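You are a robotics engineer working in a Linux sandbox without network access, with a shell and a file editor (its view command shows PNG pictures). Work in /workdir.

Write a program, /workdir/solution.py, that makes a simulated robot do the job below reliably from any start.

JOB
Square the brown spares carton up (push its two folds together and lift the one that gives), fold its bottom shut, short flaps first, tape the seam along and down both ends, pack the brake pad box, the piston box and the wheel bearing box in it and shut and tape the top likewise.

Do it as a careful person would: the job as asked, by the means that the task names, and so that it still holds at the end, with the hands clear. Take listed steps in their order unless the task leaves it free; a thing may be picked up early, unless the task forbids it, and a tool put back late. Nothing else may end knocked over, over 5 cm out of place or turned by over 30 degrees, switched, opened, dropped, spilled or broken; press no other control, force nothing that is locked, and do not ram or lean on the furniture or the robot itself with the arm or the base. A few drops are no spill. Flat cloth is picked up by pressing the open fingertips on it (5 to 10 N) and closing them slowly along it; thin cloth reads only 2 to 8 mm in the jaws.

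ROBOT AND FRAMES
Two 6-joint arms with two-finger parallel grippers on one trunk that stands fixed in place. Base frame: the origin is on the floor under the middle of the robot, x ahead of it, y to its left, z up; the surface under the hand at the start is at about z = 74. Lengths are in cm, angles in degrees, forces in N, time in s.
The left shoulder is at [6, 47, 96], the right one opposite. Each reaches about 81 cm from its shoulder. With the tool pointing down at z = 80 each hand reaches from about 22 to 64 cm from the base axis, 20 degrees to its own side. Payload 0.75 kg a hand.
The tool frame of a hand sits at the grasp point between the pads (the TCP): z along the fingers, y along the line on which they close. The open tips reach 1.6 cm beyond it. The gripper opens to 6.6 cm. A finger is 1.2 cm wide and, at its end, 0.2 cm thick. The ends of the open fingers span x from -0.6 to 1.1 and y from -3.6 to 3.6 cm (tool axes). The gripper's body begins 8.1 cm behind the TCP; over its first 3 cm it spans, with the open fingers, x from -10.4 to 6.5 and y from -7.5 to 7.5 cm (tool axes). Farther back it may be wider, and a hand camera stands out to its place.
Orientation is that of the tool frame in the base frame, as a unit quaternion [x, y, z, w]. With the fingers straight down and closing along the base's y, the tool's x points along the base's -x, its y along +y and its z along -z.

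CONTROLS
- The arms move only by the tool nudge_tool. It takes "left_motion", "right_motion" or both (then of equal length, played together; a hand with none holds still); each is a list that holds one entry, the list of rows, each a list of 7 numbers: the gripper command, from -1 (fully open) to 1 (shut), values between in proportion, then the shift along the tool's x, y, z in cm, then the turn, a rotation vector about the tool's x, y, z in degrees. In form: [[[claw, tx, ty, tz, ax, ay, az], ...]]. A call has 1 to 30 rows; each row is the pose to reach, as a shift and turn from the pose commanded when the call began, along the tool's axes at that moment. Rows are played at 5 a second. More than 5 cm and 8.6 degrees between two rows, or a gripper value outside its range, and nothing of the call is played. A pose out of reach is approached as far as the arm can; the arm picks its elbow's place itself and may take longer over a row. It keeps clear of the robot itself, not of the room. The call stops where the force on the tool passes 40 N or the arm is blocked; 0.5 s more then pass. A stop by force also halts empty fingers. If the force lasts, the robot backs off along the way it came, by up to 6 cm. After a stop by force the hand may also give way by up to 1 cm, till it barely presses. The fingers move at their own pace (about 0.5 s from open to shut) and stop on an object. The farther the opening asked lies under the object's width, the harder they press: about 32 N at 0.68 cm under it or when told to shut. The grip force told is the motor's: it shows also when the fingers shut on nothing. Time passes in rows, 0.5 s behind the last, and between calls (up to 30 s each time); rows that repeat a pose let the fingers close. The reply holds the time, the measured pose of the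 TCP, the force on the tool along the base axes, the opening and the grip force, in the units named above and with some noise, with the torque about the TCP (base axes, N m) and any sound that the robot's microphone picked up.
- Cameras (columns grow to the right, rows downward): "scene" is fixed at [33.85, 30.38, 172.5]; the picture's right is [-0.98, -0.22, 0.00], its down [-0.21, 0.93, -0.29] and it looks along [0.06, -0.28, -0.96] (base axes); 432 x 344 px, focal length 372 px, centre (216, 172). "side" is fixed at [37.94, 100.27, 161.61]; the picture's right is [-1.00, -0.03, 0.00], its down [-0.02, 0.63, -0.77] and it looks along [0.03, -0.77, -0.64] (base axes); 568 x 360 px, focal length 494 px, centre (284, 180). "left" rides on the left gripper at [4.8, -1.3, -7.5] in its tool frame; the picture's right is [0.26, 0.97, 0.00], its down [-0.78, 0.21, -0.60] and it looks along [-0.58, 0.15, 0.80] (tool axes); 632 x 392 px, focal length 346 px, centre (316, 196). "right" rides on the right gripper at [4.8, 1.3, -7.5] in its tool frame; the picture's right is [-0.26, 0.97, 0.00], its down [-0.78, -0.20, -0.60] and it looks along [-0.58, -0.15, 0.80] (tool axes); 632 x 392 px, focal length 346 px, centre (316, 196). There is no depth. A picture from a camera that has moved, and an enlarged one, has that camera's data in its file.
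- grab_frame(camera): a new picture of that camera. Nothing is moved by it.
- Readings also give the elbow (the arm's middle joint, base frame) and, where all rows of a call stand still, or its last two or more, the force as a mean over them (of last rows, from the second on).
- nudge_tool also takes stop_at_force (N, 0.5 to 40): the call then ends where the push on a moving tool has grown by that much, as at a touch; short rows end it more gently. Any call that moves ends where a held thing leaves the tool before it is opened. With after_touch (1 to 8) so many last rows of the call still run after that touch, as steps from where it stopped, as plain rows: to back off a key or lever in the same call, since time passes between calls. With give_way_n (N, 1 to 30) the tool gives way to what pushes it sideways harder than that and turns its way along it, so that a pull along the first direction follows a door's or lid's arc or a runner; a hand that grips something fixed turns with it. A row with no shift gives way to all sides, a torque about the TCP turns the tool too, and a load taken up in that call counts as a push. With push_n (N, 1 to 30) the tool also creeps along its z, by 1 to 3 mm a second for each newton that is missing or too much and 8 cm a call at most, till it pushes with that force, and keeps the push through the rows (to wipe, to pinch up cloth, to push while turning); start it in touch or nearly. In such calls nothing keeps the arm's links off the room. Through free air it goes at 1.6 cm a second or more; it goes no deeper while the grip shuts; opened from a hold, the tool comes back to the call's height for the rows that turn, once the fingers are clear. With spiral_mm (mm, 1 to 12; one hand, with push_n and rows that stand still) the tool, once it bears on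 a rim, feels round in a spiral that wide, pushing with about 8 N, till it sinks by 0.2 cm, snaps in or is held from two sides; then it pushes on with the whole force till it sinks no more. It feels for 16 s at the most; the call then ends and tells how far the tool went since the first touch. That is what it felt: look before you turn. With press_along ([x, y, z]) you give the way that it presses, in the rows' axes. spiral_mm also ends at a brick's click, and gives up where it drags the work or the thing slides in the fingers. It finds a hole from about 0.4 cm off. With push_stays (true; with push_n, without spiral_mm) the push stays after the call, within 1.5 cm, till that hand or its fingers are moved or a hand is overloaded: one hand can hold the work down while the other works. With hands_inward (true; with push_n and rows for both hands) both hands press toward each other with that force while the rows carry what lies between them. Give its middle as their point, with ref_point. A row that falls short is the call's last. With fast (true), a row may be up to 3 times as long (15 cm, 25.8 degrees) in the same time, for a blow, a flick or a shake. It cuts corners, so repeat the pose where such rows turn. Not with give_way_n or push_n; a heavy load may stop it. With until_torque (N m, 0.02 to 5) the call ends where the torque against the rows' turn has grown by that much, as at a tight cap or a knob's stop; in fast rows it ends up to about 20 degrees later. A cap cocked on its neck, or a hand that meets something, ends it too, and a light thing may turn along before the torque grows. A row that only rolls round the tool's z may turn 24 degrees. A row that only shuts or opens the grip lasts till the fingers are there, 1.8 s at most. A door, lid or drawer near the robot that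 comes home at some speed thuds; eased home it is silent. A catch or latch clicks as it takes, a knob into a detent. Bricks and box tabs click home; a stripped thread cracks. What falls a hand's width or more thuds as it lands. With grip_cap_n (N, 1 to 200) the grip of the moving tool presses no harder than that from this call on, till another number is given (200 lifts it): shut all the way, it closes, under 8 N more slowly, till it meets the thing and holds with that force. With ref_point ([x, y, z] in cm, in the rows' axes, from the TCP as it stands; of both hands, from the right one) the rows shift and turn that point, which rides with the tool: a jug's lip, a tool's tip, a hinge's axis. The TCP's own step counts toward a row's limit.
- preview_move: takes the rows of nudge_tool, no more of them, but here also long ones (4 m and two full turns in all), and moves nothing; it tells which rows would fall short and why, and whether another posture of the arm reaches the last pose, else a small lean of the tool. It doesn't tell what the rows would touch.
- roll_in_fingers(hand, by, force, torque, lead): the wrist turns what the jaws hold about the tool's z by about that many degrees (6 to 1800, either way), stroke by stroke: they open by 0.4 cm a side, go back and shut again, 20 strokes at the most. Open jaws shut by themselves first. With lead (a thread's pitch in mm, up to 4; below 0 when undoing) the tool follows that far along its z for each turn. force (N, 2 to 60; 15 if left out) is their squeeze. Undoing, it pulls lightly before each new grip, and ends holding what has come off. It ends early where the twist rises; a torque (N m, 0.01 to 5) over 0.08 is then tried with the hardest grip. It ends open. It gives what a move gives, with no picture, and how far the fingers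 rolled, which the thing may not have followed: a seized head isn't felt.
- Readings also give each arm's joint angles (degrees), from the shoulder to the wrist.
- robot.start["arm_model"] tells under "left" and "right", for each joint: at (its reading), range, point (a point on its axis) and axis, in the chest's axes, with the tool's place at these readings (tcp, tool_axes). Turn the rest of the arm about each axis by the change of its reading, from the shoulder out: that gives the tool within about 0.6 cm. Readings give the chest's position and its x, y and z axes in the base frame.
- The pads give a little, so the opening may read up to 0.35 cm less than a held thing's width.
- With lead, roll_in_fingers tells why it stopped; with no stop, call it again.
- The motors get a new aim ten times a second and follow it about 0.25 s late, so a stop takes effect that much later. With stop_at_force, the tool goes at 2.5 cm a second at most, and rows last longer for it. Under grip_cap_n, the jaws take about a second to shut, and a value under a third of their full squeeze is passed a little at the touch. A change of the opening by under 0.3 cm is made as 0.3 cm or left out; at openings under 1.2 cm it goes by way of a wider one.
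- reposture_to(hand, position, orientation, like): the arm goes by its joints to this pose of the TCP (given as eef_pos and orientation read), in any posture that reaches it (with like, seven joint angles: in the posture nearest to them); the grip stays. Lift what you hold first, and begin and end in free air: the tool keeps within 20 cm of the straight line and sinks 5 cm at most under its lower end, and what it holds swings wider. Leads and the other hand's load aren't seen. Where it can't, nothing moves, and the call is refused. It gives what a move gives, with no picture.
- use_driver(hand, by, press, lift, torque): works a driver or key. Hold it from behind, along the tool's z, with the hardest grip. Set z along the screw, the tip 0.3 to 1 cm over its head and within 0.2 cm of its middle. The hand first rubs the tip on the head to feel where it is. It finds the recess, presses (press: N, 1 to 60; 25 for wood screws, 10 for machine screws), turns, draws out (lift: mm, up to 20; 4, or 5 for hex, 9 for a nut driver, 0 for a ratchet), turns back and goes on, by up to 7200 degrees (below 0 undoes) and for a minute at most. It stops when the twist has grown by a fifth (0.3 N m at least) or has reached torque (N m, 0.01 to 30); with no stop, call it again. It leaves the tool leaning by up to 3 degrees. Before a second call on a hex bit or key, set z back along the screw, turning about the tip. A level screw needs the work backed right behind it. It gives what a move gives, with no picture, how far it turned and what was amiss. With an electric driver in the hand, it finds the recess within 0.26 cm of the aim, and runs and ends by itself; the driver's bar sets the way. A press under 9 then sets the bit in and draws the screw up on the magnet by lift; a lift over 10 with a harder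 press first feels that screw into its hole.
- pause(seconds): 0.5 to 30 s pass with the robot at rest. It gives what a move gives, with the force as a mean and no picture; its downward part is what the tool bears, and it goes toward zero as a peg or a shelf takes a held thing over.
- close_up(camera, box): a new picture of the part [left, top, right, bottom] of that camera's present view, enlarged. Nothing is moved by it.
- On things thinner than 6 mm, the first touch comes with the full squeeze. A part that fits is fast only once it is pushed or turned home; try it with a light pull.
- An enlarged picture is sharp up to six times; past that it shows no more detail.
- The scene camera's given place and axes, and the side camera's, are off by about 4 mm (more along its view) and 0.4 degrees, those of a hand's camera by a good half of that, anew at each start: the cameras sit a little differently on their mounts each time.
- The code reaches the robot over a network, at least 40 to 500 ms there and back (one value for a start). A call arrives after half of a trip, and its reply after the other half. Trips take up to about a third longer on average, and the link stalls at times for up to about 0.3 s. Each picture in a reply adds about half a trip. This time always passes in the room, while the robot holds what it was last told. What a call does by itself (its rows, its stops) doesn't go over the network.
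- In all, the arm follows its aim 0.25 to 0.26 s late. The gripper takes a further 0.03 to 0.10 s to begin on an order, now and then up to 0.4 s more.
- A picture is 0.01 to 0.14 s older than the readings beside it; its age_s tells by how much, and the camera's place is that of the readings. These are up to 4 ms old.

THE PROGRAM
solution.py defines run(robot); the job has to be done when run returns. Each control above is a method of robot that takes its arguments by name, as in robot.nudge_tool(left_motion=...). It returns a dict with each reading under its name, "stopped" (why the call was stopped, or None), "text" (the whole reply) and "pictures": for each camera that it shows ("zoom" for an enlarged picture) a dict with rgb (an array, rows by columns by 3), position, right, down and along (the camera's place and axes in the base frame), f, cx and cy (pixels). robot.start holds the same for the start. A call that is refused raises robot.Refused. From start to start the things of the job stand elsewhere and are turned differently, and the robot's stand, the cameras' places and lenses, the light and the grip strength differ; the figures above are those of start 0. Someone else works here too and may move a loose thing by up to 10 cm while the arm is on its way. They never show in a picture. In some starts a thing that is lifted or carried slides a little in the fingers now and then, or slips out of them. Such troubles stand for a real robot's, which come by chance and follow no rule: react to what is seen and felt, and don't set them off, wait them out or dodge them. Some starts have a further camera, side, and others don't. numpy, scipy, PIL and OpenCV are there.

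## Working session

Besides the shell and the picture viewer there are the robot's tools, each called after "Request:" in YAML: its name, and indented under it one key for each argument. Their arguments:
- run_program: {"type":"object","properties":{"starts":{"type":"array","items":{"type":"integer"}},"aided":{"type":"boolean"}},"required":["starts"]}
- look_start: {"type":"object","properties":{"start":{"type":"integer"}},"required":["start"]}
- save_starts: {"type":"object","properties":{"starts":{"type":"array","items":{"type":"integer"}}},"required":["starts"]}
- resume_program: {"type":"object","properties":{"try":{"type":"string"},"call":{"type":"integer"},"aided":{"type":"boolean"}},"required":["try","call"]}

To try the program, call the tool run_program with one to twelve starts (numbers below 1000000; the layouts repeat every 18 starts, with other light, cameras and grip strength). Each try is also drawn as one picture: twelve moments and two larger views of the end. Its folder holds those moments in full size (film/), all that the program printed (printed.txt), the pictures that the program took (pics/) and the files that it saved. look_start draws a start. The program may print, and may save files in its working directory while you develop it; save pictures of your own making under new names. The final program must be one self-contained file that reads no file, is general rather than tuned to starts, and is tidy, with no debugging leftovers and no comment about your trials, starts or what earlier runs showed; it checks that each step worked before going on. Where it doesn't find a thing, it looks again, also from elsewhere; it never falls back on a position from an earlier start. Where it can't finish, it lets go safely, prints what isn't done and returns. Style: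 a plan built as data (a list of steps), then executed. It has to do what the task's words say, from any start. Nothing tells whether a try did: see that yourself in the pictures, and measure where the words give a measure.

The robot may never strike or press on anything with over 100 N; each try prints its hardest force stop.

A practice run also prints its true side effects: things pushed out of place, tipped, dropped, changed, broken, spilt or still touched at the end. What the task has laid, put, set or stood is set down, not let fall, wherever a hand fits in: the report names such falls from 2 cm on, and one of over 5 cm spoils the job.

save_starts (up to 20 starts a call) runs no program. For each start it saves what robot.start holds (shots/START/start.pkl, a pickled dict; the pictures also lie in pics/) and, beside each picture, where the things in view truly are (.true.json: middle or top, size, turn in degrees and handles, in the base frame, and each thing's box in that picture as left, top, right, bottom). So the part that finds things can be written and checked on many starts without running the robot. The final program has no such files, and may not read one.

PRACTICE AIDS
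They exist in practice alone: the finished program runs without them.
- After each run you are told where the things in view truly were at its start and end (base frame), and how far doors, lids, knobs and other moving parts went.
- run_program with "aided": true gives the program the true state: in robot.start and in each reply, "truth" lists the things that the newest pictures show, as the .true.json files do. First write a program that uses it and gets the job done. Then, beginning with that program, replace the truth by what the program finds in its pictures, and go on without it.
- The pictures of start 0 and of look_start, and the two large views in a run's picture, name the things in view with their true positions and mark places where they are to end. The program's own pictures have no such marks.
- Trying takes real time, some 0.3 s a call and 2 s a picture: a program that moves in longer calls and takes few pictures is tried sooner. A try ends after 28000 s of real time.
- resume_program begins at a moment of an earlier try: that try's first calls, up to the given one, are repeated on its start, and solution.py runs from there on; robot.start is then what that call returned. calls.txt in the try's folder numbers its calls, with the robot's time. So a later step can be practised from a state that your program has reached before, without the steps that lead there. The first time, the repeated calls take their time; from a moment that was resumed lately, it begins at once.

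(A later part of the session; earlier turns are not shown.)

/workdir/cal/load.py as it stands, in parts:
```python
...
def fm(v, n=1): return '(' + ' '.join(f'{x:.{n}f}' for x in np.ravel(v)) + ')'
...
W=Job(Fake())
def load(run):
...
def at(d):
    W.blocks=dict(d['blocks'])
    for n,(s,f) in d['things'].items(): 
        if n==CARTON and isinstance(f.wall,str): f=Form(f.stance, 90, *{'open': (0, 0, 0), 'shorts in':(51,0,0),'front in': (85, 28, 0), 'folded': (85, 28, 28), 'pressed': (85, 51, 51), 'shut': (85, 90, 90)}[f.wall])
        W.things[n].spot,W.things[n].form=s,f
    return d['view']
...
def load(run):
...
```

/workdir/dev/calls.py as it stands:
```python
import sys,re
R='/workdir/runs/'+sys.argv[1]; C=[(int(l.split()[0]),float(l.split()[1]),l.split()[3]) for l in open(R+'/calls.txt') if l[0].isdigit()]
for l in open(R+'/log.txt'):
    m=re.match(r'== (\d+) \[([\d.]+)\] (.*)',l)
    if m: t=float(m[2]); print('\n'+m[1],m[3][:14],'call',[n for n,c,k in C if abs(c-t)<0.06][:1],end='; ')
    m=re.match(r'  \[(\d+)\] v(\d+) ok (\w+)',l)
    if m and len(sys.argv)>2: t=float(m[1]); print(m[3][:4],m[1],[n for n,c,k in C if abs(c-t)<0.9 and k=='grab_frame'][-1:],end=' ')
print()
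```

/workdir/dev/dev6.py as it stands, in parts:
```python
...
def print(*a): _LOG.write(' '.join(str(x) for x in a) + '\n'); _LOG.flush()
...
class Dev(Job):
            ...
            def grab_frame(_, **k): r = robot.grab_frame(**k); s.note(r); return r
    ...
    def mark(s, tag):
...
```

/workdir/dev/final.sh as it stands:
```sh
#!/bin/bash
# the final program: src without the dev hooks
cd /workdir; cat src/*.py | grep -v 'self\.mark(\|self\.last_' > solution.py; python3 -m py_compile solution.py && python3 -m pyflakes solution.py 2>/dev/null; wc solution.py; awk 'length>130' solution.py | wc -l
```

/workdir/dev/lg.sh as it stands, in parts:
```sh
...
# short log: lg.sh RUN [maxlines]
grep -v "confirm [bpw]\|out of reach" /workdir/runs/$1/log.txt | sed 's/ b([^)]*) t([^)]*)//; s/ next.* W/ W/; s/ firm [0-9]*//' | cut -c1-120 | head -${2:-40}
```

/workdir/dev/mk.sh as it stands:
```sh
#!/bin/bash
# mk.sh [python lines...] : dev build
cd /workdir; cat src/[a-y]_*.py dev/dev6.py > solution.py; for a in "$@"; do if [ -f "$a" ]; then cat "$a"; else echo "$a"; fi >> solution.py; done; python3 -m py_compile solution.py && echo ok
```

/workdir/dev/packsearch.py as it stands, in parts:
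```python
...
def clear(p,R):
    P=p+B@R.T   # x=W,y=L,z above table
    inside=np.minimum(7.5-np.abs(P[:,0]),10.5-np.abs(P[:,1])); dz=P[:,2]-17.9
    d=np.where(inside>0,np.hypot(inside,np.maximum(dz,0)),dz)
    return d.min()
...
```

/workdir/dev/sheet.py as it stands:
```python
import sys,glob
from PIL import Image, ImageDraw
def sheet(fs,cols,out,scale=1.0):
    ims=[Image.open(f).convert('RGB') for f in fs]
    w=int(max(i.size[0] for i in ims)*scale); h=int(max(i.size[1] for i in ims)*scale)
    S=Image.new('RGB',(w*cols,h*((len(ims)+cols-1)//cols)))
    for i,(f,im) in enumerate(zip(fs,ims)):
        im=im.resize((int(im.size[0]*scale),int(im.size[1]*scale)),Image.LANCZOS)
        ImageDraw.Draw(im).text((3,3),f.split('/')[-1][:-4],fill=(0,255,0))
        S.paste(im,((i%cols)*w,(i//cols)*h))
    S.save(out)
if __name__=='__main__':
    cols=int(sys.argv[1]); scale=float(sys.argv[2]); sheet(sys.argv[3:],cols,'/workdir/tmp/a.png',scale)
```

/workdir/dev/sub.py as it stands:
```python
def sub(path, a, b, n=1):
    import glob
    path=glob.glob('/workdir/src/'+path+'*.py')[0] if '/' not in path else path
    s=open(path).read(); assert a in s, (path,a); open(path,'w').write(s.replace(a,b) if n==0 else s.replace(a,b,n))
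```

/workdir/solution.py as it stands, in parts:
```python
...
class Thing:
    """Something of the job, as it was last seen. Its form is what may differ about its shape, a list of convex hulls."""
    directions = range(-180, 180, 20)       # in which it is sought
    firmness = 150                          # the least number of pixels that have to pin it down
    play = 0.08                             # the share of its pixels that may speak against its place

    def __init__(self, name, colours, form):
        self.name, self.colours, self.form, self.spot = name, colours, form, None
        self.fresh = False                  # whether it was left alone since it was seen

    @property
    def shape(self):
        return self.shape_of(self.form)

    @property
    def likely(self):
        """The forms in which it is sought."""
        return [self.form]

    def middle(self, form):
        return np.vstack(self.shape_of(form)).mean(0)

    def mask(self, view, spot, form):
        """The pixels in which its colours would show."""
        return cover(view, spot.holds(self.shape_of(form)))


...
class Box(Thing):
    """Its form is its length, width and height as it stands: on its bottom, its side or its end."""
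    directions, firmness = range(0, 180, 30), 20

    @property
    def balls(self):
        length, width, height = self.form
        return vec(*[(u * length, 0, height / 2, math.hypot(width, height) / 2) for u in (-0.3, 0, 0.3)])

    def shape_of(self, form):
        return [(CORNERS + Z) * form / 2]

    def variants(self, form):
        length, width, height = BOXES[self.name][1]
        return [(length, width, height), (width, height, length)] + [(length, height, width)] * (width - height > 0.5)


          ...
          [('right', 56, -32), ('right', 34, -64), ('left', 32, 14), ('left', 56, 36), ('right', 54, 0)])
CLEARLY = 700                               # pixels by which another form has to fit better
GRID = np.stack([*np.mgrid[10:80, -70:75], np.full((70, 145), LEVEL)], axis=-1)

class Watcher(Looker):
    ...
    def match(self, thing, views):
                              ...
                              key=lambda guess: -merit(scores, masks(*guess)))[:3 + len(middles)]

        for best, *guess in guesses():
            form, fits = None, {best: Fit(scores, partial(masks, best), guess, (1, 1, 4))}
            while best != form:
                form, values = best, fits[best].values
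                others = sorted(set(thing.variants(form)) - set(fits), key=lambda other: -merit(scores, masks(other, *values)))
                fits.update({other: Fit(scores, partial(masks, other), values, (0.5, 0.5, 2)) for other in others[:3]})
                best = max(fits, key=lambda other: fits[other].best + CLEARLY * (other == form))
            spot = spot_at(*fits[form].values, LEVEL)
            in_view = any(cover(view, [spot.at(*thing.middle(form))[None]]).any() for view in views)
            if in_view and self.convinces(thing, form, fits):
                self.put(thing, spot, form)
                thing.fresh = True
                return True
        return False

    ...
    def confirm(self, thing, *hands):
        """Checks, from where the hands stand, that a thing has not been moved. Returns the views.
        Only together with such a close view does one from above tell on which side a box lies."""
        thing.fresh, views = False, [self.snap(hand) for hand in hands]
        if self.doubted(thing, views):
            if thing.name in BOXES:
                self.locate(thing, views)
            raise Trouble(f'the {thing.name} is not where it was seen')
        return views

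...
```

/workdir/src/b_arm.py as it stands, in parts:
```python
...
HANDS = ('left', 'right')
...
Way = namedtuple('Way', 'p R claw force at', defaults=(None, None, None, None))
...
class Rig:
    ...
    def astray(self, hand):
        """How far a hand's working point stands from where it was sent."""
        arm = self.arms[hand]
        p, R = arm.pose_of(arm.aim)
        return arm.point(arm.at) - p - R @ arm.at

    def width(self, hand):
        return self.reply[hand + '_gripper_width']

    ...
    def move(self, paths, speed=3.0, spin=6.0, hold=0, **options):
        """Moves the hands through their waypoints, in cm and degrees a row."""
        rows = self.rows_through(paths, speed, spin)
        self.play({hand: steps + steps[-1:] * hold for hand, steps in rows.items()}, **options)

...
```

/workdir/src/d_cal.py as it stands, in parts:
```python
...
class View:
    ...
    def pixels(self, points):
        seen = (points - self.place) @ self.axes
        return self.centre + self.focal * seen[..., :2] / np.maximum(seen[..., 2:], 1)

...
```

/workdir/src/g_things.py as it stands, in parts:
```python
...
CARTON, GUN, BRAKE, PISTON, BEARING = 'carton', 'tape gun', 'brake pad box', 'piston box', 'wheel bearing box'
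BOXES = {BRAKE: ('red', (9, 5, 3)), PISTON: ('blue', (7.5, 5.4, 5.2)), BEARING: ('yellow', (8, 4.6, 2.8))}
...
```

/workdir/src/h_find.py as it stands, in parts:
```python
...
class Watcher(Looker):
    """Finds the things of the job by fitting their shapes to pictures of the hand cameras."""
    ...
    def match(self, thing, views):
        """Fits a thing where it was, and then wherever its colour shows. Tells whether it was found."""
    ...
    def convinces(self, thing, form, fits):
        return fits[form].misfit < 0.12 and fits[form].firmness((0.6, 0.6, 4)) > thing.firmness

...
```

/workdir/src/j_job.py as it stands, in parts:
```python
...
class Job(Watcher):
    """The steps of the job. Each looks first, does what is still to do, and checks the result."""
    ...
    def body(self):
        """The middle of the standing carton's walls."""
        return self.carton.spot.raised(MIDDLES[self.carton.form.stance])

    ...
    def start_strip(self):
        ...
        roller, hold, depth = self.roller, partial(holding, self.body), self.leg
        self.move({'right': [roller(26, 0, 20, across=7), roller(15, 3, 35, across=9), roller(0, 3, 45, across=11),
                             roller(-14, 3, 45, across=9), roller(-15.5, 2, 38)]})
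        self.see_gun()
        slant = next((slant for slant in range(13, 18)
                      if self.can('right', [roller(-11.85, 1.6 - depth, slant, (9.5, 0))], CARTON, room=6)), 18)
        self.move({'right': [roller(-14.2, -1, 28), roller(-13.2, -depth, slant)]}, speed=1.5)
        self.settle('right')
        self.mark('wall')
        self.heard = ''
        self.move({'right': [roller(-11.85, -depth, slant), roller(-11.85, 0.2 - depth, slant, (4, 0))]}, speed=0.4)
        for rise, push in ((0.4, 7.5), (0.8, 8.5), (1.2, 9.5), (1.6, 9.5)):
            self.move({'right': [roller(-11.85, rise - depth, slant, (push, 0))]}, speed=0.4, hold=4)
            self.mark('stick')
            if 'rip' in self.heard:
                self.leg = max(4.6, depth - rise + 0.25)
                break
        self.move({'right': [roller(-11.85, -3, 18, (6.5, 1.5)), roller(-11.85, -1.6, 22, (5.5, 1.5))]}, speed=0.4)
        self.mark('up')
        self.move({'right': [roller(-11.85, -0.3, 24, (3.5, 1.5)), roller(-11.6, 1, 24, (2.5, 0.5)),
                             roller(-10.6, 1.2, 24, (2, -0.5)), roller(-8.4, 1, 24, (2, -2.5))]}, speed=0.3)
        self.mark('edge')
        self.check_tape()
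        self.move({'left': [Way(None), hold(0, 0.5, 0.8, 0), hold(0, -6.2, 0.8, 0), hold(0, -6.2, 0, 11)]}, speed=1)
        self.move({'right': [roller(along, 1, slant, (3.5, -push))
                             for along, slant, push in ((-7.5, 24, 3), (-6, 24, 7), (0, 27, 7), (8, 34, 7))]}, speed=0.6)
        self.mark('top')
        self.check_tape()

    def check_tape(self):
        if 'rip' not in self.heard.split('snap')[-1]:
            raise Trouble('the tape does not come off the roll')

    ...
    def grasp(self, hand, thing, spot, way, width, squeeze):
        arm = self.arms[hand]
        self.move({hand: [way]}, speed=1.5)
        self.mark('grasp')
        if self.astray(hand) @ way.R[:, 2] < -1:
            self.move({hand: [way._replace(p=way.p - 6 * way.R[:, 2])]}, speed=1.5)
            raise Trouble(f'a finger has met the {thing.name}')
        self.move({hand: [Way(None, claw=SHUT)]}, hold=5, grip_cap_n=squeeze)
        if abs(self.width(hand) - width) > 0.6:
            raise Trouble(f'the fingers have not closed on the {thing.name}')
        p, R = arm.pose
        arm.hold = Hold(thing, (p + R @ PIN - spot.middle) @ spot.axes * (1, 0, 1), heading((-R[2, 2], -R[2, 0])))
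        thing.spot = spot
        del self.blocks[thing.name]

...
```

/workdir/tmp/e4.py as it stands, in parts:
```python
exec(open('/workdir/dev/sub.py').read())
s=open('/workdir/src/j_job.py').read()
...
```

```bash
cd /workdir && for s in 150 151; do echo == $s; grep "Trouble\|grasp\|roller\|hold tape\|brake\|heard" runs/168_start$s/log.txt | sed 's/ C(.*) y[-0-9]* W(.*) |l/ |l/; s/ firm [0-9]*//' | sed '/roller/s/|l.*|r/|r/' | cut -c1-140; done
```

```text
== 150
  [122] v19 ok brake   (33.1 3.4 -8.3) err(-0.32 0.14 0.71) mis 0.002
  [134] v20 confirm brake  0/21009 err(-0.32 0.14 0.71)
  [135.8] grasp  |l e(0.1 0.0 0.0) F(-2 4 2) |r e(-0.1 0.2 0.0) F(-2 -1 -2)
  [153] v21 hold brake  (-0.1 0.2 -0.2 0.1 0.0) mis 0.000 w 4.91 err(0.1 -0.3 0.3)
  [164] v22 ok brake   (51.8 18.0 -91.0) err(-0.21 0.14 0.02) mis 0.000
  [174.8] grasp  |l e(0.0 -0.1 0.2) F(-5 4 1) |r e(-0.1 0.2 -0.0) F(1 1 0)
  [212.1] grasp  |l e(0.1 0.1 -0.0) F(-4 6 3) |r e(-0.0 0.2 -0.1) F(0 0 0)
  [262] v31 confirm brake  66/0 err(-0.21 0.14 0.02)
  [291] v35 confirm brake  69/34 err(-0.21 0.14 0.02)
  [358] v39 confirm brake  0/2966 err(-0.21 0.14 0.02)
  [409] v44 confirm brake  0/15 err(-0.21 0.14 0.02)
  [461] v49 confirm brake  0/59 err(-0.21 0.14 0.02)
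  [512] v54 confirm brake  0/1 err(-0.21 0.14 0.02)
  [575] v59 confirm brake  26/9 err(-0.21 0.14 0.02)
  [627] v64 confirm brake  0/0 err(-0.21 0.14 0.02)
  [660] v68 confirm brake  0/0 err(-0.21 0.14 0.02)
  [667.1] grasp  |l e(-0.7 -0.5 0.1) F(1 -6 21) |r e(-0.0 -0.0 0.0) F(1 0 2)
  [675] v70 hold tape g (-0.6 -0.5 -12.1 -2.1 -0.3) mis 0.133 w 2.17 err(-0.7 0.2 0.5) piv 82.9 true 81.2
  [679] v71 hold tape g (0.4 0.4 -2.8 -0.6 -0.1) mis 0.055 w 2.18 err(-0.2 0.3 0.2) piv 98.1 true 99.6
  [682] v72 hold tape g (0.8 -0.2 14.7 0.3 -0.1) mis 0.004 w 2.17 err(-0.5 0.3 0.1) piv 125.7 true 126.4
  [693] v73 hold tape g (-0.0 0.0 0.1 0.6 -0.1) mis 0.011 w 2.17 err(-0.3 0.1 0.4) piv 125.8 true 126.7
  [699.0] wall roller(-13.4 -0.7 -5.3) slant 13 |r e(-0.0 -0.0 0.1) F(-4 -8 -8) w2.17 M(-0.12 -0.03 0.06)
   >> 703.2 ['heard=rip']
  [705.9] stick roller(-11.9 -0.7 -5.3) slant 14 |r e(-0.1 0.4 -0.2) F(-2 0 -9) w2.31 M(1.73 -0.24 0.23)
   >> 711.4 ['heard=rip, rip']
  [711.4] up roller(-12.1 -0.1 -1.2) slant 23 |r e(0.4 -0.2 0.4) F(4 11 -2) w2.3 M(0.61 -0.04 -0.07)
  [720.6] edge roller(-8.2 -0.7 0.9) slant 23 |r e(0.5 -0.4 0.2) F(4 4 2) w2.17 M(0.08 -0.14 0.01)
   >> 724.6 ['heard=rip']
   >> 731.4 ['heard=rip, rip, rip']
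   >> 734.8 ['heard=rip, rip']
  [734.8] top roller(8.2 -0.5 0.9) slant 34 |r e(0.4 -0.3 0.1) F(0 2 9) w2.27 M(0.80 -0.03 0.01)
   >> 745.4 ['heard=rip']
  [749.2] off roller(13.3 -0.3 -1.0) slant 53 |r e(0.2 -0.3 0.1) F(1 0 -2) w2.19 M(-0.54 0.19 -0.04)
   >> 755.6 ['heard=rip']
  [755.6] over roller(12.0 -0.5 -2.2) slant 53 |r e(-0.1 -0.6 -0.9) F(-1 -7 -1) w2.29 M(-1.65 0.49 -0.10)
   >> 758.5 ['heard=rip, rip']
  [758.5] down54 roller(12.0 -0.3 -4.8) slant 53 |r e(-0.1 -0.5 -0.7) F(-1 -7 -2) w2.29 M(-1.39 0.41 0.15)
  [761.2] down50 roller(12.0 -0.3 -5.5) slant 49 |r e(-0.0 -0.5 -0.7) F(-2 -6 -7) w2.29 M(-1.24 0.28 0.04)
  [763.9] down44 roller(12.0 -0.3 -5.5) slant 43 |r e(0.0 -0.7 -0.7) F(0 -7 -7) w2.29 M(-1.33 0.36 0.05)
   >> 766.5 ['heard=snap']
  [766.5] down38 roller(12.4 -0.5 -5.5) slant 37 |r e(0.1 -0.9 -0.5) F(-5 -9 -6) w2.32 M(-1.54 0.70 -0.06)
  [779] v74 hold tape g (-0.2 0.3 1.8 3.2 0.0) mis 0.003 w 2.19 err(-0.2 0.1 -0.1) piv 127.5 true 128.8
  [820] v79 confirm brake  25/0 err(-0.21 0.14 0.02)
== 151
  [121] v19 ok brake   (37.9 9.5 137.5) err(0.23 0.16 0.47) mis 0.001
  [135.2] grasp  |l e(0.1 0.0 -0.1) F(-7 6 1) |r e(-0.1 0.2 0.1) F(-2 -2 -2)
  [166] v23 confirm brake  0/21057 err(0.23 0.16 0.47)
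  [167.9] grasp  |l e(-0.0 -0.1 0.1) F(-3 2 2) |r e(-0.1 0.2 0.0) F(-1 -1 0)
  [176] v24 hold brake  (-0.1 0.0 -0.5 1.0 0.1) mis 0.000 w 4.92 err(-0.4 0.1 0.2)
  [188] v25 ok brake   (39.9 31.9 -1.7) err(0.53 -0.01 -1.69) mis 0.000
  [210] v28 confirm brake  0/3120 err(0.53 -0.01 -1.69)
  [280] v32 confirm brake  0/1802 err(0.53 -0.01 -1.69)
  [329] v36 confirm brake  0/72 err(0.53 -0.01 -1.69)
  [384] v41 confirm brake  17/343 err(0.53 -0.01 -1.69)
  [436] v46 confirm brake  1/638 err(0.53 -0.01 -1.69)
  [502] v51 confirm brake  6/544 err(0.53 -0.01 -1.69)
  [560] v56 confirm brake  0/1899 err(0.53 -0.01 -1.69)
  [594] v60 confirm brake  0/1935 err(0.53 -0.01 -1.69)
  [601.6] grasp  |l e(-0.7 -0.5 0.1) F(2 -4 22) |r e(-0.0 -0.1 -0.0) F(0 0 2)
  [610] v62 hold tape g (0.1 -0.2 13.3 -0.3 -0.1) mis 0.049 w 2.18 err(-0.4 -0.1 0.3) piv 108.3 true 109.3
  [620] v63 hold tape g (0.3 0.2 0.8 1.5 0.1) mis 0.019 w 2.19 err(-0.4 -0.1 -0.3) piv 109.1 true 109.5
  [625.9] wall roller(-13.3 0.6 -5.9) slant 14 |r e(0.0 -0.1 0.1) F(-6 -8 -9) w2.19 M(-0.05 0.03 0.05)
  [633.2] stick roller(-12.0 0.2 -5.8) slant 14 |r e(-0.1 0.0 -0.2) F(-4 0 -9) w2.38 M(1.83 -0.21 0.01)
  [635.8] stick roller(-12.0 0.1 -5.6) slant 14 |r e(-0.0 -0.1 -0.4) F(-3 2 -8) w2.42 M(1.72 -0.14 -0.03)
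   >> 638.3 ['heard=rip']
  [638.3] stick roller(-11.9 0.2 -5.2) slant 14 |r e(-0.1 -0.3 -0.4) F(-4 1 -9) w2.52 M(1.78 -0.20 -0.05)
   >> 643.5 ['heard=rip, rip']
  [643.5] up roller(-12.0 0.9 -2.0) slant 23 |r e(0.4 -0.5 0.3) F(8 12 -1) w2.3 M(0.48 0.01 -0.03)
   >> 653.0 ['heard=rip']
  [653.0] edge roller(-8.7 0.4 0.9) slant 24 |r e(0.5 0.1 0.7) F(1 3 4) w2.18 M(0.52 -0.17 -0.02)
   >> 657.1 ['heard=rip']
   >> 664.0 ['heard=rip, rip, rip']
   >> 667.4 ['heard=rip, rip']
  [667.4] top roller(7.6 0.1 0.9) slant 35 |r e(0.5 -0.1 0.4) F(3 2 10) w2.31 M(1.28 -0.55 -0.11)
   >> 678.6 ['heard=rip']
  [682.4] off roller(14.3 0.2 -2.8) slant 49 |r e(0.0 -0.3 -0.2) F(1 0 -2) w2.29 M(-0.51 0.15 -0.12)
   >> 688.0 ['heard=rip']
  [688.0] over roller(11.9 -0.3 -2.5) slant 53 |r e(-0.2 -0.5 -0.7) F(0 -7 -3) w2.35 M(-1.75 0.39 -0.07)
   >> 691.0 ['heard=rip']
  [691.0] down54 roller(11.8 -0.3 -5.1) slant 53 |r e(-0.1 -0.4 -0.4) F(-2 -7 -2) w2.36 M(-1.43 0.41 0.03)
  [693.8] down50 roller(11.9 -0.1 -6.1) slant 49 |r e(0.1 -0.4 -0.4) F(-2 -7 -5) w2.36 M(-1.35 0.35 0.12)
  [696.6] down44 roller(12.0 -0.2 -6.2) slant 43 |r e(0.0 -0.5 -0.5) F(0 -7 -6) w2.37 M(-1.41 0.30 -0.06)
   >> 699.5 ['heard=snap']
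  [699.5] down38 roller(12.3 -0.2 -6.1) slant 36 |r e(0.1 -0.7 -0.3) F(-3 -9 -4) w2.42 M(-1.43 0.65 0.21)
  [709] v64 hold tape g (-0.4 -0.4 11.6 0.2 -0.1) mis 0.004 w 2.18 err(-0.5 -0.2 0.3) piv 120.7 true 121.4
  [752] v69 confirm brake  4/1941 err(0.53 -0.01 -1.69)
```

```bash
cd /workdir && cat > tmp/ed.py <<'EOF'
exec(open('/workdir/dev/sub.py').read())
sub('j_', "way.R[:, 2] < -1:", "way.R[:, 2] < -0.8:")
sub('j_', """        self.mark('wall')
        self.heard = ''
""", """        self.mark('wall')
        self.heard, opening = '', self.width('right')
""")
sub('j_', """        self.move({'right': [roller(-11.85, -0.3, 24, (3.5, 1.5)), roller(-11.6, 1, 24, (2.5, 0.5)),
                             roller(-10.6, 1.2, 24, (2, -0.5)), roller(-8.4, 1, 24, (2, -2.5))]}, speed=0.3)
        self.mark('edge')
        self.check_tape()
        self.move({'left': [Way(None), hold(0, 0.5, 0.8, 0), hold(0, -6.2, 0.8, 0), hold(0, -6.2, 0, 11)]}, speed=1)
        self.move({'right': [roller(along, 1, slant, (3.5, -push))
                             for along, slant, push in ((-7.5, 24, 3), (-6, 24, 7), (0, 27, 7), (8, 34, 7))]}, speed=0.6)
        self.mark('top')
        self.check_tape()
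""", """        reach = self.climb_edge(opening)
        self.check_tape()
        self.move({'left': [Way(None), hold(0, 0.5, 0.8, 0), hold(0, -6.2, 0.8, 0), hold(0, -6.2, 0, 11)]}, speed=1)
        self.move({'right': [roller(along, 1, slant, (3.5, -push)) for along, slant, push in
                             ((reach + 0.9, 24, 3), (reach + 2.4, 24, 7), (0, 27, 7), (8, 34, 7))]}, speed=0.6)
        self.mark('top')
        self.check_tape()

    def climb_edge(self, opening):
        \"\"\"Takes the roller over the left edge and tells how far. If it catches there, the gun twists and pries the
        fingers apart; it is then lifted higher.\"\"\"
        roller = self.roller
        self.move({'right': [roller(-11.85, -0.3, 24, (3.5, 1.5)), roller(-11.6, 1.1, 24, (2.5, 0.5))]}, speed=0.3)
        for reach, high in ((-8.4, 1.4), (-6.7, 3)):
            self.move({'right': [roller(reach - 2, high, 24, (2, 0)), roller(reach, 1, 24, (2, -2.5))]}, speed=0.3)
            self.mark('edge')
            if self.width('right') < opening + 0.05 and self.astray('right') @ self.body.along > -0.7:
                break
        return reach
""")
EOF
python3 tmp/ed.py; python3 dev/calls.py 168_start151 x | tail -12
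cat > dev/inj_low.py <<'EOF'
_ce = Dev.climb_edge
def _climb(s, opening):
    s.roller = lambda along, up, *a, **k: Job.roller(s, along, up - LOW, *a, **k)
    try: return _ce(s, opening - FORCE)
    finally: del s.roller
Dev.climb_edge = _climb
EOF
bash dev/mk.sh "FROM='168_start151'" UNTIL=6 LOW=1.3 FORCE=0 dev/inj_low.py
```

```text
0 calibrate the  call []; 
1 find the thing call [44]; cart 121 [61] tape 121 [61] brak 121 [61] pist 121 [61] whee 121 [61] 
2 square the car call [60]; pist 159 [79] brak 188 [93] cart 210 [104] cart 280 [136] 
3 stand it botto call [135]; cart 329 [153] 
4 fold its botto call [152]; pist 336 [156] cart 384 [176] pist 391 [179] cart 436 [194] pist 443 [197] cart 502 [217] 
5 tape its botto call [216]; pist 508 [220] cart 560 [240] cart 594 [256] tape 728 [312] cart 752 [324] 
ok
```

Request:
resume_program:
  try: "168_start151"
  call: 239
  aided: true

```text
start 151: the program ran to its end; ended at 762 s after 93 calls; force stops 0; side effects: none; picture: runs/169_start151/film.png
truly, at the start (base frame, cm): brown spares carton middle [47.7, -10.1, 74.2], turned -103.0 degrees; brake pad box middle [37.7, 9.3, 75.5], turned 137.0 degrees; brown spares carton inside top [43.4, -9.1, 81.8], turned -103.0 degrees; piston box middle [56.2, 9.7, 76.6], turned -161.0 degrees; wheel bearing box middle [59.7, 22.7, 75.4], turned -140.0 degrees; brown spares carton front bottom flap middle [39.1, -8.1, 74.2], turned to 0.0 degrees (shut 90.0, open 0.0); brown spares carton left bottom flap middle [40.2, -5.3, 74.8], turned to 0.0 degrees (shut 90.0, open 0.0); brown spares carton back bottom flap middle [35.7, -22.7, 75.1], turned to 0.0 degrees (shut 90.0, open 0.0); brown spares carton left wall middle [48.4, -7.2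, 74.8], turned to 2.0 degrees (shut 90.0, open 0.0); brown spares carton back wall middle [44.4, -24.7, 75.1], turned to 178.0 degrees (shut 90.0, open 0.0); brown spares carton right bottom flap middle [35.4, -25.7, 74.4], turned to -0.0 degrees (shut 90.0, open 0.0); brown spares carton right wall middle [43.7, -27.7, 74.4], turned to 2.0 degrees (shut 90.0, open 0.0); brown spares carton left top flap middle [56.7, -9.1, 74.8], turned to 0.0 degrees (shut 90.0, open 0.0); brown spares carton front top flap middle [56.4, -12.1, 74.2], turned to 0.0 degrees (shut 90.0, open 0.0); brown spares carton back top flap middle [53.0, -26.7, 75.1], turned to 0.0 degrees (shut 90.0, open 0.0); brown spares carton right top flap middle [52.0, -29.6, 74.4], turned to -0.0 degrees (shut 90.0, open 0.0)
truly, at the end (base frame, cm): brown spares carton middle [32.3, -14.6, 86.6], turned -101.0 degrees; brake pad box middle [39.4, 31.9, 75.5], turned 180.0 degrees; brown spares carton inside top [39.9, -16.0, 91.1], turned -101.0 degrees; piston box middle [53.4, 30.0, 76.6], turned -150.0 degrees; wheel bearing box middle [59.7, 22.7, 75.4], turned -140.0 degrees; brown spares carton right bottom flap middle [38.6, -22.7, 91.3], turned to 90.0 degrees (shut 90.0, open 0.0); brown spares carton front bottom flap middle [36.1, -15.3, 91.7], turned to 90.3 degrees (shut 90.0, open 0.0); brown spares carton back bottom flap middle [43.7, -16.7, 91.7], turned to 90.3 degrees (shut 90.0, open 0.0); brown spares carton left bottom flap middle [41.2, -9.3, 91.3], turned to 90.0 degrees (shut 90.0, open 0.0); brown spares carton right wall middle [37.9, -26.5, 86.6], turned to 90.0 degrees (shut 90.0, open 0.0); brown spares carton left wall middle [41.9, -5.5, 86.6], turned to 90.0 degrees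 (shut 90.0, open 0.0); brown spares carton back wall middle [47.4, -17.4, 86.6], turned to 90.0 degrees (shut 90.0, open 0.0); brown spares carton right top flap middle [37.9, -26.5, 78.2], turned to -0.0 degrees (shut 90.0, open 0.0); brown spares carton left top flap middle [41.9, -5.5, 78.2], turned to 0.0 degrees (shut 90.0, open 0.0); brown spares carton front top flap middle [32.2, -14.5, 77.8], turned to -1.3 degrees (shut 90.0, open 0.0); brown spares carton back top flap middle [47.3, -17.4, 77.8], turned to 1.5 degrees (shut 90.0, open 0.0)
truly, parts that move: brown spares carton front bottom flap turns from 90 (shut) to 0 (open) degrees: 0 at the start, 0 to 90.3 on the way, 90.3 at the end; brown spares carton left bottom flap turns from 90 (shut) to 0 (open) degrees: 0 at the start, 0 to 115 on the way, 90 at the end; brown spares carton back bottom flap turns from 90 (shut) to 0 (open) degrees: 0 at the start, 0 to 90.4 on the way, 90.3 at the end; brown spares carton left wall turns from 90 (shut) to 0 (open) degrees: 2 at the start, 2 to 135 on the way, 90 at the end; brown spares carton back wall turns from 90 (shut) to 0 (open) degrees: 178 at the start, 45 to 178 on the way, 90 at the end; brown spares carton right bottom flap turns from 90 (shut) to 0 (open) degrees: -0 at the start, -0 to 114.8 on the way, 90 at the end; brown spares carton right wall turns from 90 (shut) to 0 (open) degrees: 2 at the start, 2 to 135 on the way, 90 at the end; brown spares carton left top flap turns from 90 (shut) to 0 (open) degrees: 0 at the start, 0 to 0 on the way, 0 at the end
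reached step 6 of 13
```

```bash
cd /workdir && cat > dev/tl.sh <<'EOF'
#!/bin/bash
grep "Trouble\|CRASH\|Error\|TROUBLE\|roller\|hold tape\|  tape [TF]" /workdir/runs/$1/log.txt | sed 's/ W(.*) |l/ |l/' | sed '/roller/s/|l.*|r/|r/; s/ M(.*//' | grep "${2:-.}" | cut -c1-140
EOF
bash dev/tl.sh 169_start151; cat dev/ends2.py
```

```text
  [612] v62 hold tape g (0.2 -0.3 14.6 -0.4 -0.1) mis 0.042 w 2.18 err(-0.4 -0.1 0.2) piv 109.6 true 109.9
  [622] v63 hold tape g (0.2 0.2 -0.3 1.5 0.0) mis 0.019 w 2.19 err(-0.4 -0.0 -0.3) piv 109.3 true 109.5
  [629.6] wall roller(-13.4 0.3 -5.8) slant 14 C(39.5 -15.9 86.6) y-101 |r e(0.0 0.0 0.1) F(6 7 0) w2.19
  [636.9] stick roller(-12.0 -0.2 -5.9) slant 14 C(39.5 -15.9 86.6) y-101 |r e(-0.1 0.1 -0.3) F(-4 0 -9) w2.37
  [639.5] stick roller(-12.1 0.0 -5.7) slant 14 C(39.5 -15.9 86.6) y-101 |r e(-0.0 -0.0 -0.5) F(-3 2 -9) w2.41
  [642.0] stick roller(-11.9 0.0 -5.3) slant 14 C(39.5 -15.9 86.6) y-101 |r e(-0.1 -0.2 -0.5) F(-5 0 -11) w2.47
  [647.2] up roller(-12.1 0.3 -2.1) slant 23 C(39.5 -15.9 86.6) y-101 |r e(0.4 -0.5 0.1) F(7 11 0) w2.3
  [656.4] edge roller(-11.8 -0.5 0.0) slant 31 C(39.5 -15.9 86.6) y-101 |r e(-0.0 1.0 0.3) F(5 9 2) w2.29
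  [661.6] edge roller(-8.3 -0.1 1.0) slant 28 C(39.5 -15.9 86.6) y-101 |r e(0.9 0.2 1.7) F(3 2 10) w2.22
  [675.5] top roller(7.5 -0.1 0.9) slant 35 C(39.8 -15.9 86.6) y-101 |r e(0.5 0.0 0.4) F(2 3 11) w2.3
  [689.9] off roller(14.0 -0.3 -2.7) slant 49 C(40.0 -16.1 86.6) y-101 |r e(-0.1 -0.1 -0.2) F(1 0 -3) w2.29
  [696.6] over roller(11.8 -0.4 -2.4) slant 53 C(40.0 -16.1 86.6) y-101 |r e(0.1 -0.6 -0.7) F(0 -7 -2) w2.32
  [699.6] down54 roller(11.8 -0.5 -4.9) slant 53 C(40.0 -16.1 86.6) y-101 |r e(0.1 -0.5 -0.4) F(-1 -8 0) w2.33
  [702.4] down50 roller(11.9 -0.2 -6.1) slant 48 C(40.0 -16.1 86.6) y-101 |r e(0.3 -0.6 -0.5) F(-2 -8 -6) w2.34
  [705.1] down44 roller(12.0 -0.4 -6.0) slant 43 C(40.0 -16.1 86.6) y-101 |r e(0.3 -0.7 -0.4) F(-2 -7 -8) w2.34
  [708.0] down38 roller(12.2 -0.2 -5.8) slant 37 C(40.0 -16.1 86.6) y-101 |r e(0.4 -0.6 -0.1) F(-1 -7 -6) w2.47
  [719] v64 hold tape g (-0.2 -0.2 12.0 0.5 -0.0) mis 0.003 w 2.18 err(-0.5 -0.1 0.1) piv 121.3 true 121.9
  tape True
# the end views after each taping (bottom, top) of unaided runs -> tmp/a.png
import sys,glob,json,os,numpy as np
from PIL import Image,ImageDraw
rows=[]
for R in sys.argv[1:]:
  for R in sorted(glob.glob(f'/workdir/runs/{R}*')):
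    P=[(int(os.path.basename(f).split('_')[0]),f,json.load(open(f))) for f in glob.glob(R+'/pics/*.json') if f.endswith(('left.json','right.json'))]; P.sort(key=lambda p:p[:2])
    def end(j,s): return j['along'][2]>-0.68 and j['along'][1]*s<-0.65 and 20<(j['position'][1]+16)*s<40
    last={}
    for a,b in zip(P,P[1:]):
        if a[0]>100 and a[1].endswith('left.json') and b[1].endswith('right.json') and end(a[2],1) and end(b[2],-1) and b[2]['position'][2]>97: last[b[2]['position'][2]>106.5]=(a,b)
    row=[]
    for k in (True,False):
        for n,f,j in last.get(k,()):
            im=Image.open(f[:-4]+'png').crop((166,0,466,260)).resize((200,173)); ImageDraw.Draw(im).text((2,2),f'{R[-3:]} {n}',fill=(0,160,0)); row.append(im)
    rows.append(row)
S=Image.new('RGB',(1600,173*((len(rows)+1)//2)))
for i,r in enumerate(rows):
    for k,im in enumerate(r): S.paste(im,(200*k+800*(i%2),173*(i//2)))
S.save('/workdir/tmp/a.png'); print(S.size)
```

```bash
cd /workdir && cat > dev/fresh.py <<'EOF'
_run = run
def run(robot):
    robot.start['pictures'] = {h: robot.grab_frame(camera=h)['pictures'][h] for h in HANDS}
    _run(robot)
EOF
bash dev/mk.sh MARKS=False UNTIL=11 dev/fresh.py; ls runs/169_start151/v06[5-9]* runs/169_start151/m*top* runs/169_start151/m*off*; python3 dev/sheet.py 2 0.8 runs/169_start151/v06[6-9]*
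```

```text
ok
runs/169_start151/m23top.png
runs/169_start151/m24off.png
runs/169_start151/v065locar.jpg
runs/169_start151/v066end_l.jpg
runs/169_start151/v067end_r.jpg
runs/169_start151/v068local.jpg
runs/169_start151/v069locar.jpg
```

View /workdir/tmp/a.png

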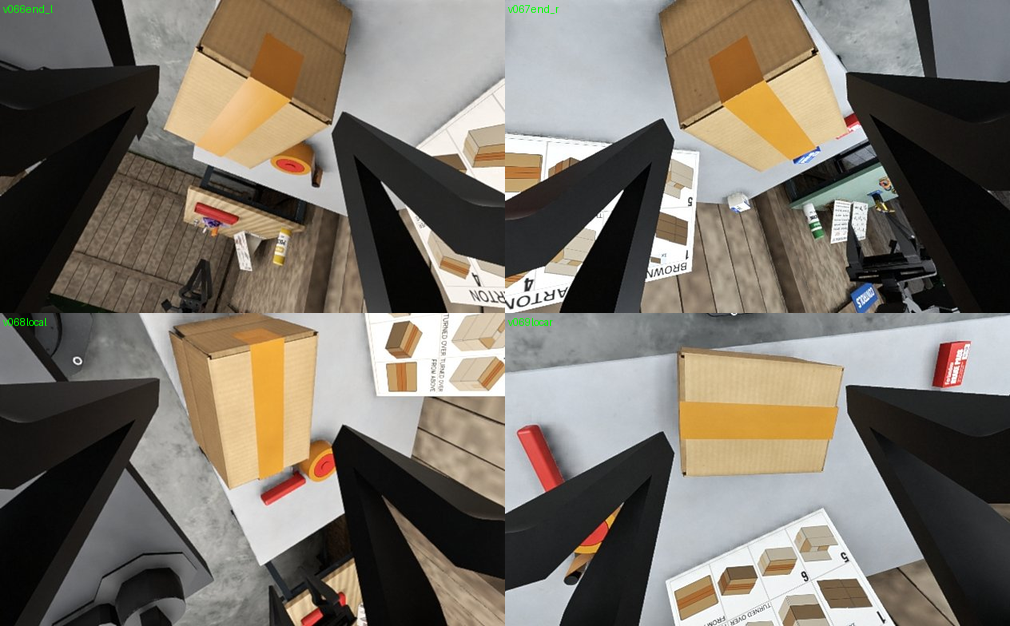

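Request:
resume_program:
  try: "161_start150"
  call: 73
  aided: true

```text
start 150: the program ran to its end; ended at 1296 s after 472 calls; force stops 0; side effects: none; picture: runs/170_start150/film.png
truly, at the start (base frame, cm): brown spares carton middle [38.6, -24.8, 74.2], turned -87.0 degrees; brake pad box middle [33.4, 3.3, 75.5], turned 171.0 degrees; brown spares carton inside top [34.1, -25.0, 81.8], turned -87.0 degrees; piston box middle [45.3, 0.6, 76.6], turned -82.0 degrees; wheel bearing box middle [54.9, -2.2, 75.4], turned -18.0 degrees; brown spares carton back wall middle [39.3, -39.8, 75.1], turned to 178.0 degrees (shut 90.0, open 0.0); brown spares carton back bottom flap middle [30.4, -40.2, 75.1], turned to 0.0 degrees (shut 90.0, open 0.0); brown spares carton left wall middle [38.4, -21.8, 74.8], turned to 2.0 degrees (shut 90.0, open 0.0); brown spares carton front bottom flap middle [29.7, -25.2, 74.2], turned to 0.0 degrees (shut 90.0, open 0.0); brown spares carton left bottom flap middle [29.9, -22.2, 74.8], turned to 0.0 degrees (shut 90.0, open 0.0); brown spares carton back top flap middle [48.1, -39.3, 75.1], turned to 0.0 degrees (shut 90.0, open 0.0); brown spares carton front top flap middle [47.4, -24.4, 74.2], turned to 0.0 degrees (shut 90.0, open 0.0); brown spares carton left top flap middle [46.9, -21.4, 74.8], turned to 0.0 degrees (shut 90.0, open 0.0); red tape gun middle [49.4, -63.5, 76.9], turned 0.0 degrees
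truly, at the end (base frame, cm): brown spares carton middle [48.3, 0.4, 79.2], turned -90.0 degrees; brake pad box middle [42.2, 4.6, 77.2], turned -139.0 degrees; brown spares carton inside top [40.6, 0.4, 74.8], turned -90.0 degrees; piston box middle [42.6, -4.5, 77.3], turned -43.0 degrees; wheel bearing box middle [42.2, 4.5, 81.1], turned 36.0 degrees; brown spares carton back top flap middle [34.6, 0.3, 87.7], turned to 25.6 degrees (shut 90.0, open 0.0); brown spares carton right top flap middle [40.6, -6.5, 84.3], turned to 84.0 degrees (shut 90.0, open 0.0); brown spares carton front top flap middle [46.5, 0.4, 87.7], turned to 27.7 degrees (shut 90.0, open 0.0); brown spares carton left top flap middle [40.5, 7.3, 84.3], turned to 84.0 degrees (shut 90.0, open 0.0); brown spares carton right wall middle [40.7, -10.3, 79.2], turned to 89.9 degrees (shut 90.0, open 0.0); brown spares carton left wall middle [40.5, 11.1, 79.2], turned to 89.9 degrees (shut 90.0, open 0.0); brown spares carton back wall middle [32.9, 0.3, 79.2], turned to 90.1 degrees (shut 90.0, open 0.0); brown spares carton right bottom flap middle [40.6, -6.5, 74.6], turned to 89.8 degrees (shut 90.0, open 0.0); brown spares carton left bottom flap middle [40.5, 7.2, 74.6], turned to 89.8 degrees (shut 90.0, open 0.0); brown spares carton back bottom flap middle [36.7, 0.4, 74.2], turned to 90.1 degrees (shut 90.0, open 0.0); brown spares carton front bottom flap middle [44.5, 0.4, 74.2], turned to 90.1 degrees (shut 90.0, open 0.0)
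truly, parts that move: brown spares carton back wall turns from 90 (shut) to 0 (open) degrees: 178 at the start, 46.4 to 178 on the way, 90.1 at the end; brown spares carton back bottom flap turns from 90 (shut) to 0 (open) degrees: 0 at the start, 0 to 90.4 on the way, 90.1 at the end; brown spares carton left wall turns from 90 (shut) to 0 (open) degrees: 2 at the start, 2 to 133.6 on the way, 89.9 at the end; brown spares carton front bottom flap turns from 90 (shut) to 0 (open) degrees: 0 at the start, 0 to 90.3 on the way, 90.1 at the end; brown spares carton left bottom flap turns from 90 (shut) to 0 (open) degrees: 0 at the start, 0 to 112.3 on the way, 89.8 at the end; brown spares carton back top flap turns from 90 (shut) to 0 (open) degrees: 0 at the start, -1 to 57.9 on the way, 25.6 at the end; brown spares carton front top flap turns from 90 (shut) to 0 (open) degrees: 0 at the start, -1.8 to 60.6 on the way, 27.7 at the end; brown spares carton left top flap turns from 90 (shut) to 0 (open) degrees: 0 at the start, 0 to 99.4 on the way, 84 at the end
reached step 11 of 13
```

```bash
cd /workdir && grep "Trouble\|ok brake\|NO brake\|hold brake\|grasp" runs/170_start150/log.txt | cut -c1-130; grep -m3 "confirm brake" runs/170_start150/log.txt
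```

```text
  [274] v19 ok brake  (9, 3, 5) (33.2 -2.5 0.3) err(-0.29 0.06 3.34) mis 0.002 firm 75
  [286.5] grasp  C(39.0 -32.3 74.7) y-87 W(2) b(0 nan 0 0) t(0 nan 0 0) |l e(0.0 -0.1 0.2) F(-5 5 2) |r e(-0.0 0.2 0.1) F(-2 -1 -1
  [319.9] grasp  C(39.0 -32.3 74.7) y-87 W(2) b(0 nan 0 0) t(0 nan 0 0) |l e(0.2 0.2 0.0) F(-5 6 1) |r e(0.0 0.2 0.1) F(-1 0 1)
  [359.0] grasp  C(39.0 -32.3 74.7) y-87 W(2) b(0 nan 0 0) t(0 nan 0 0) |l e(0.2 0.0 0.1) F(-2 6 3) |r e(0.0 0.3 0.0) F(0 0 0)
  [370] v27 hold brake  (0.1 0.0 1.3 1.2 -0.0) mis 0.039 w 2.96 err(0.4 0.0 -0.1)
  [382] v28 ok brake   (38.1 30.1 -2.1) err(-0.29 0.11 -0.14) mis 0.003 firm 110
  [775.3] grasp  C(40.0 -16.2 86.6) y-101 W(90) b(90 90 90 90) t(0 0 1 0) |l e(-0.7 -0.5 0.1) F(0 -1 21) |r e(-0.0 -0.0 0.1) F(0 -
  [997] v81 ok brake   (38.1 30.1 -2.6) err(-0.29 0.09 -0.61) mis 0.003 firm 91
  [1005.3] grasp  C(40.5 0.4 79.2) y-90 W(90) b(90 90 90 90) t(1 2 -1 1) |l e(-0.0 -0.0 -0.0) F(-2 2 2) |r e(-0.1 0.1 0.3) F(1 2 -
  [1024] v83 hold brake  (0.1 0.1 -1.6 -0.0 -0.1) mis 0.077 w 2.93 err(0.3 0.1 -0.1)
  [1057.0] grasp  C(40.5 0.4 79.2) y-90 W(90) b(90 90 90 90) t(1 2 -1 1) |l e(-0.2 -0.1 -0.0) F(-4 1 1) |r e(-0.0 0.3 -0.0) F(-2 -
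  [1106.1] grasp  C(40.5 0.4 79.2) y-90 W(90) b(90 90 90 90) t(1 2 -1 1) |l e(-0.0 -0.1 0.2) F(-4 1 2) |r e(0.1 0.2 -0.1) F(-2 -3 
  [357] v26 confirm brake  0/13490 err(-0.29 0.06 3.34)
  [405] v31 confirm brake  57/3833 err(-0.29 0.11 -0.14)
  [469] v35 confirm brake  0/2294 err(-0.29 0.11 -0.14)
```

```bash
cd /workdir && cat > tmp/t1.py <<'EOF'
exec(open('/workdir/cal/load.py').read())
import os
out=[]
def conv(thing, form, fits):
    out.append({k: round(f.best) for k,f in fits.items()}); return Watcher.convinces(W, thing, form, fits)
W.convinces=conv
L=load('170_start150')
for ns in ((28,),(81,),(26,19),(26,17),(26,16),(82,81)):
    at(L[ns[0]]); b=W.things[BRAKE]; b.form=(9,5,3); out.clear()
    ok=W.match(b,[L[n]['view'] for n in ns]); print(ns,ok,b.form,fm(b.spot.middle),out[-1])
res=[]
for R in sorted(glob.glob('/workdir/runs/150_start*'))[:6]+['/workdir/runs/168_start150','/workdir/runs/168_start151']:
    if not os.path.exists(R+'/views2.pkl'): continue
    L=load(os.path.basename(R))
    for n,d in L.items():
        if d['tag']!='locate': continue
        v=at(d)
        for name in BOXES:
            b=W.things[name]
            if name in W.blocks and np.linalg.norm(v.pixels(b.spot.at(up=1.5)[None])[0]-(316,122))<25:
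                out.clear(); f=b.form; ok=W.match(b,[v]); o=out[-1]; res.append((name[:5],o[f]-max(x for k,x in o.items() if k!=f)))
print(sorted(res))
EOF
time python3 tmp/t1.py
```

```text
(28,) True (9, 3, 5) (38.2 30.1 74.0) {(9, 5, 3): 1195, (9, 3, 5): 2231, (5, 3, 9): 1552}
(81,) True (9, 3, 5) (38.1 30.1 74.0) {(9, 5, 3): 1310, (9, 3, 5): 2212, (5, 3, 9): 1547}
(26, 19) True (9, 3, 5) (33.1 -2.6 74.0) {(9, 5, 3): 8585, (9, 3, 5): 14161, (5, 3, 9): 5153}
(26, 17) True (9, 3, 5) (33.1 -2.6 74.0) {(9, 5, 3): 8498, (9, 3, 5): 13219, (5, 3, 9): 6149}
(26, 16) True (9, 3, 5) (33.1 -2.6 74.0) {(9, 5, 3): 10161, (9, 3, 5): 16367, (5, 3, 9): 7076}
(82, 81) True (9, 3, 5) (37.9 30.0 74.0) {(9, 5, 3): 5777, (9, 3, 5): 10404, (5, 3, 9): 2463}
[('brake', 513), ('brake', 594), ('pisto', 358), ('pisto', 362), ('pisto', 368), ('pisto', 373), ('pisto', 379), ('pisto', 390), ('pisto', 624), ('pisto', 628), ('pisto', 631), ('pisto', 655), ('pisto', 664), ('wheel', 518)]
real	0m3.443s
user	0m2.966s
sys	0m0.408s
```

```bash
cd /workdir && cat > tmp/ed.py <<'EOF'
exec(open('/workdir/dev/sub.py').read())
sub('h_', "CLEARLY = 700                               # pixels by which another form has to fit better\n", "")
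sub('h_', "CLEARLY * (other == form)", "thing.margin * (other == form)")
sub('h_', "Only together with such a close view does one from above tell on which side a box lies.", "Such a close view also helps to tell on which side a box has come to lie.")
sub('g_', """    play = 0.08 """, """    margin = 700                            # pixels by which another form has to fit better
    play = 0.08 """)
sub('g_', "directions, firmness = range(0, 180, 30), 20", "directions, firmness, margin = range(0, 180, 30), 20, 250")
EOF
python3 tmp/ed.py; grep -n CLEARLY src/*.py dev/*.py cal/*.py | head; bash dev/final.sh; cp solution.py old/final_171.py; cp -r src old/src_171; diff old/final_161.py solution.py
```

```text
  2019  12708 105190 solution.py
0
894a895
>     margin = 700                            # pixels by which another form has to fit better
985c986
<     directions, firmness = range(0, 180, 30), 20
---
>     directions, firmness, margin = range(0, 180, 30), 20, 250
1026d1026
< CLEARLY = 700                               # pixels by which another form has to fit better
1086c1086
<                 best = max(fits, key=lambda other: fits[other].best + CLEARLY * (other == form))
---
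>                 best = max(fits, key=lambda other: fits[other].best + thing.margin * (other == form))
1148c1148,1149
<         """Checks, from where the hands stand, that a thing has not been moved. Returns the views."""
---
>         """Checks, from where the hands stand, that a thing has not been moved. Returns the views.
>         Such a close view also helps to tell on which side a box has come to lie."""
1150a1152,1153
>             if thing.name in BOXES:
>                 self.locate(thing, views)
1738c1741
<         self.heard = ''
---
>         self.heard, opening = '', self.width('right')
1746,1747c1749
<         self.move({'right': [roller(-11.85, -0.3, 24, (3.5, 1.5)), roller(-11.6, 1, 24, (2.5, 0.5)),
<                              roller(-10.6, 1.2, 24, (2, -0.5)), roller(-8.4, 1, 24, (2, -2.5))]}, speed=0.3)
---
>         reach = self.climb_edge(opening)
1750,1751c1752,1753
<         self.move({'right': [roller(along, 1, slant, (3.5, -push))
<                              for along, slant, push in ((-7.5, 24, 3), (-6, 24, 7), (0, 27, 7), (8, 34, 7))]}, speed=0.6)
---
>         self.move({'right': [roller(along, 1, slant, (3.5, -push)) for along, slant, push in
>                              ((reach + 0.9, 24, 3), (reach + 2.4, 24, 7), (0, 27, 7), (8, 34, 7))]}, speed=0.6)
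1753a1756,1766
>     def climb_edge(self, opening):
>         """Takes the roller over the left edge and tells how far. If it catches there, the gun twists and pries the
>         fingers apart; it is then lifted higher."""
>         roller = self.roller
>         self.move({'right': [roller(-11.85, -0.3, 24, (3.5, 1.5)), roller(-11.6, 1.1, 24, (2.5, 0.5))]}, speed=0.3)
>         for reach, high in ((-8.4, 1.4), (-6.7, 3)):
>             self.move({'right': [roller(reach - 2, high, 24, (2, 0)), roller(reach, 1, 24, (2, -2.5))]}, speed=0.3)
>             if self.width('right') < opening + 0.05 and self.astray('right') @ self.body.along > -0.7:
>                 break
>         return reach
> 
1782a1796,1798
>         if self.astray(hand) @ way.R[:, 2] < -0.8:
>             self.move({hand: [way._replace(p=way.p - 6 * way.R[:, 2])]}, speed=1.5)
>             raise Trouble(f'a finger has met the {thing.name}')
```

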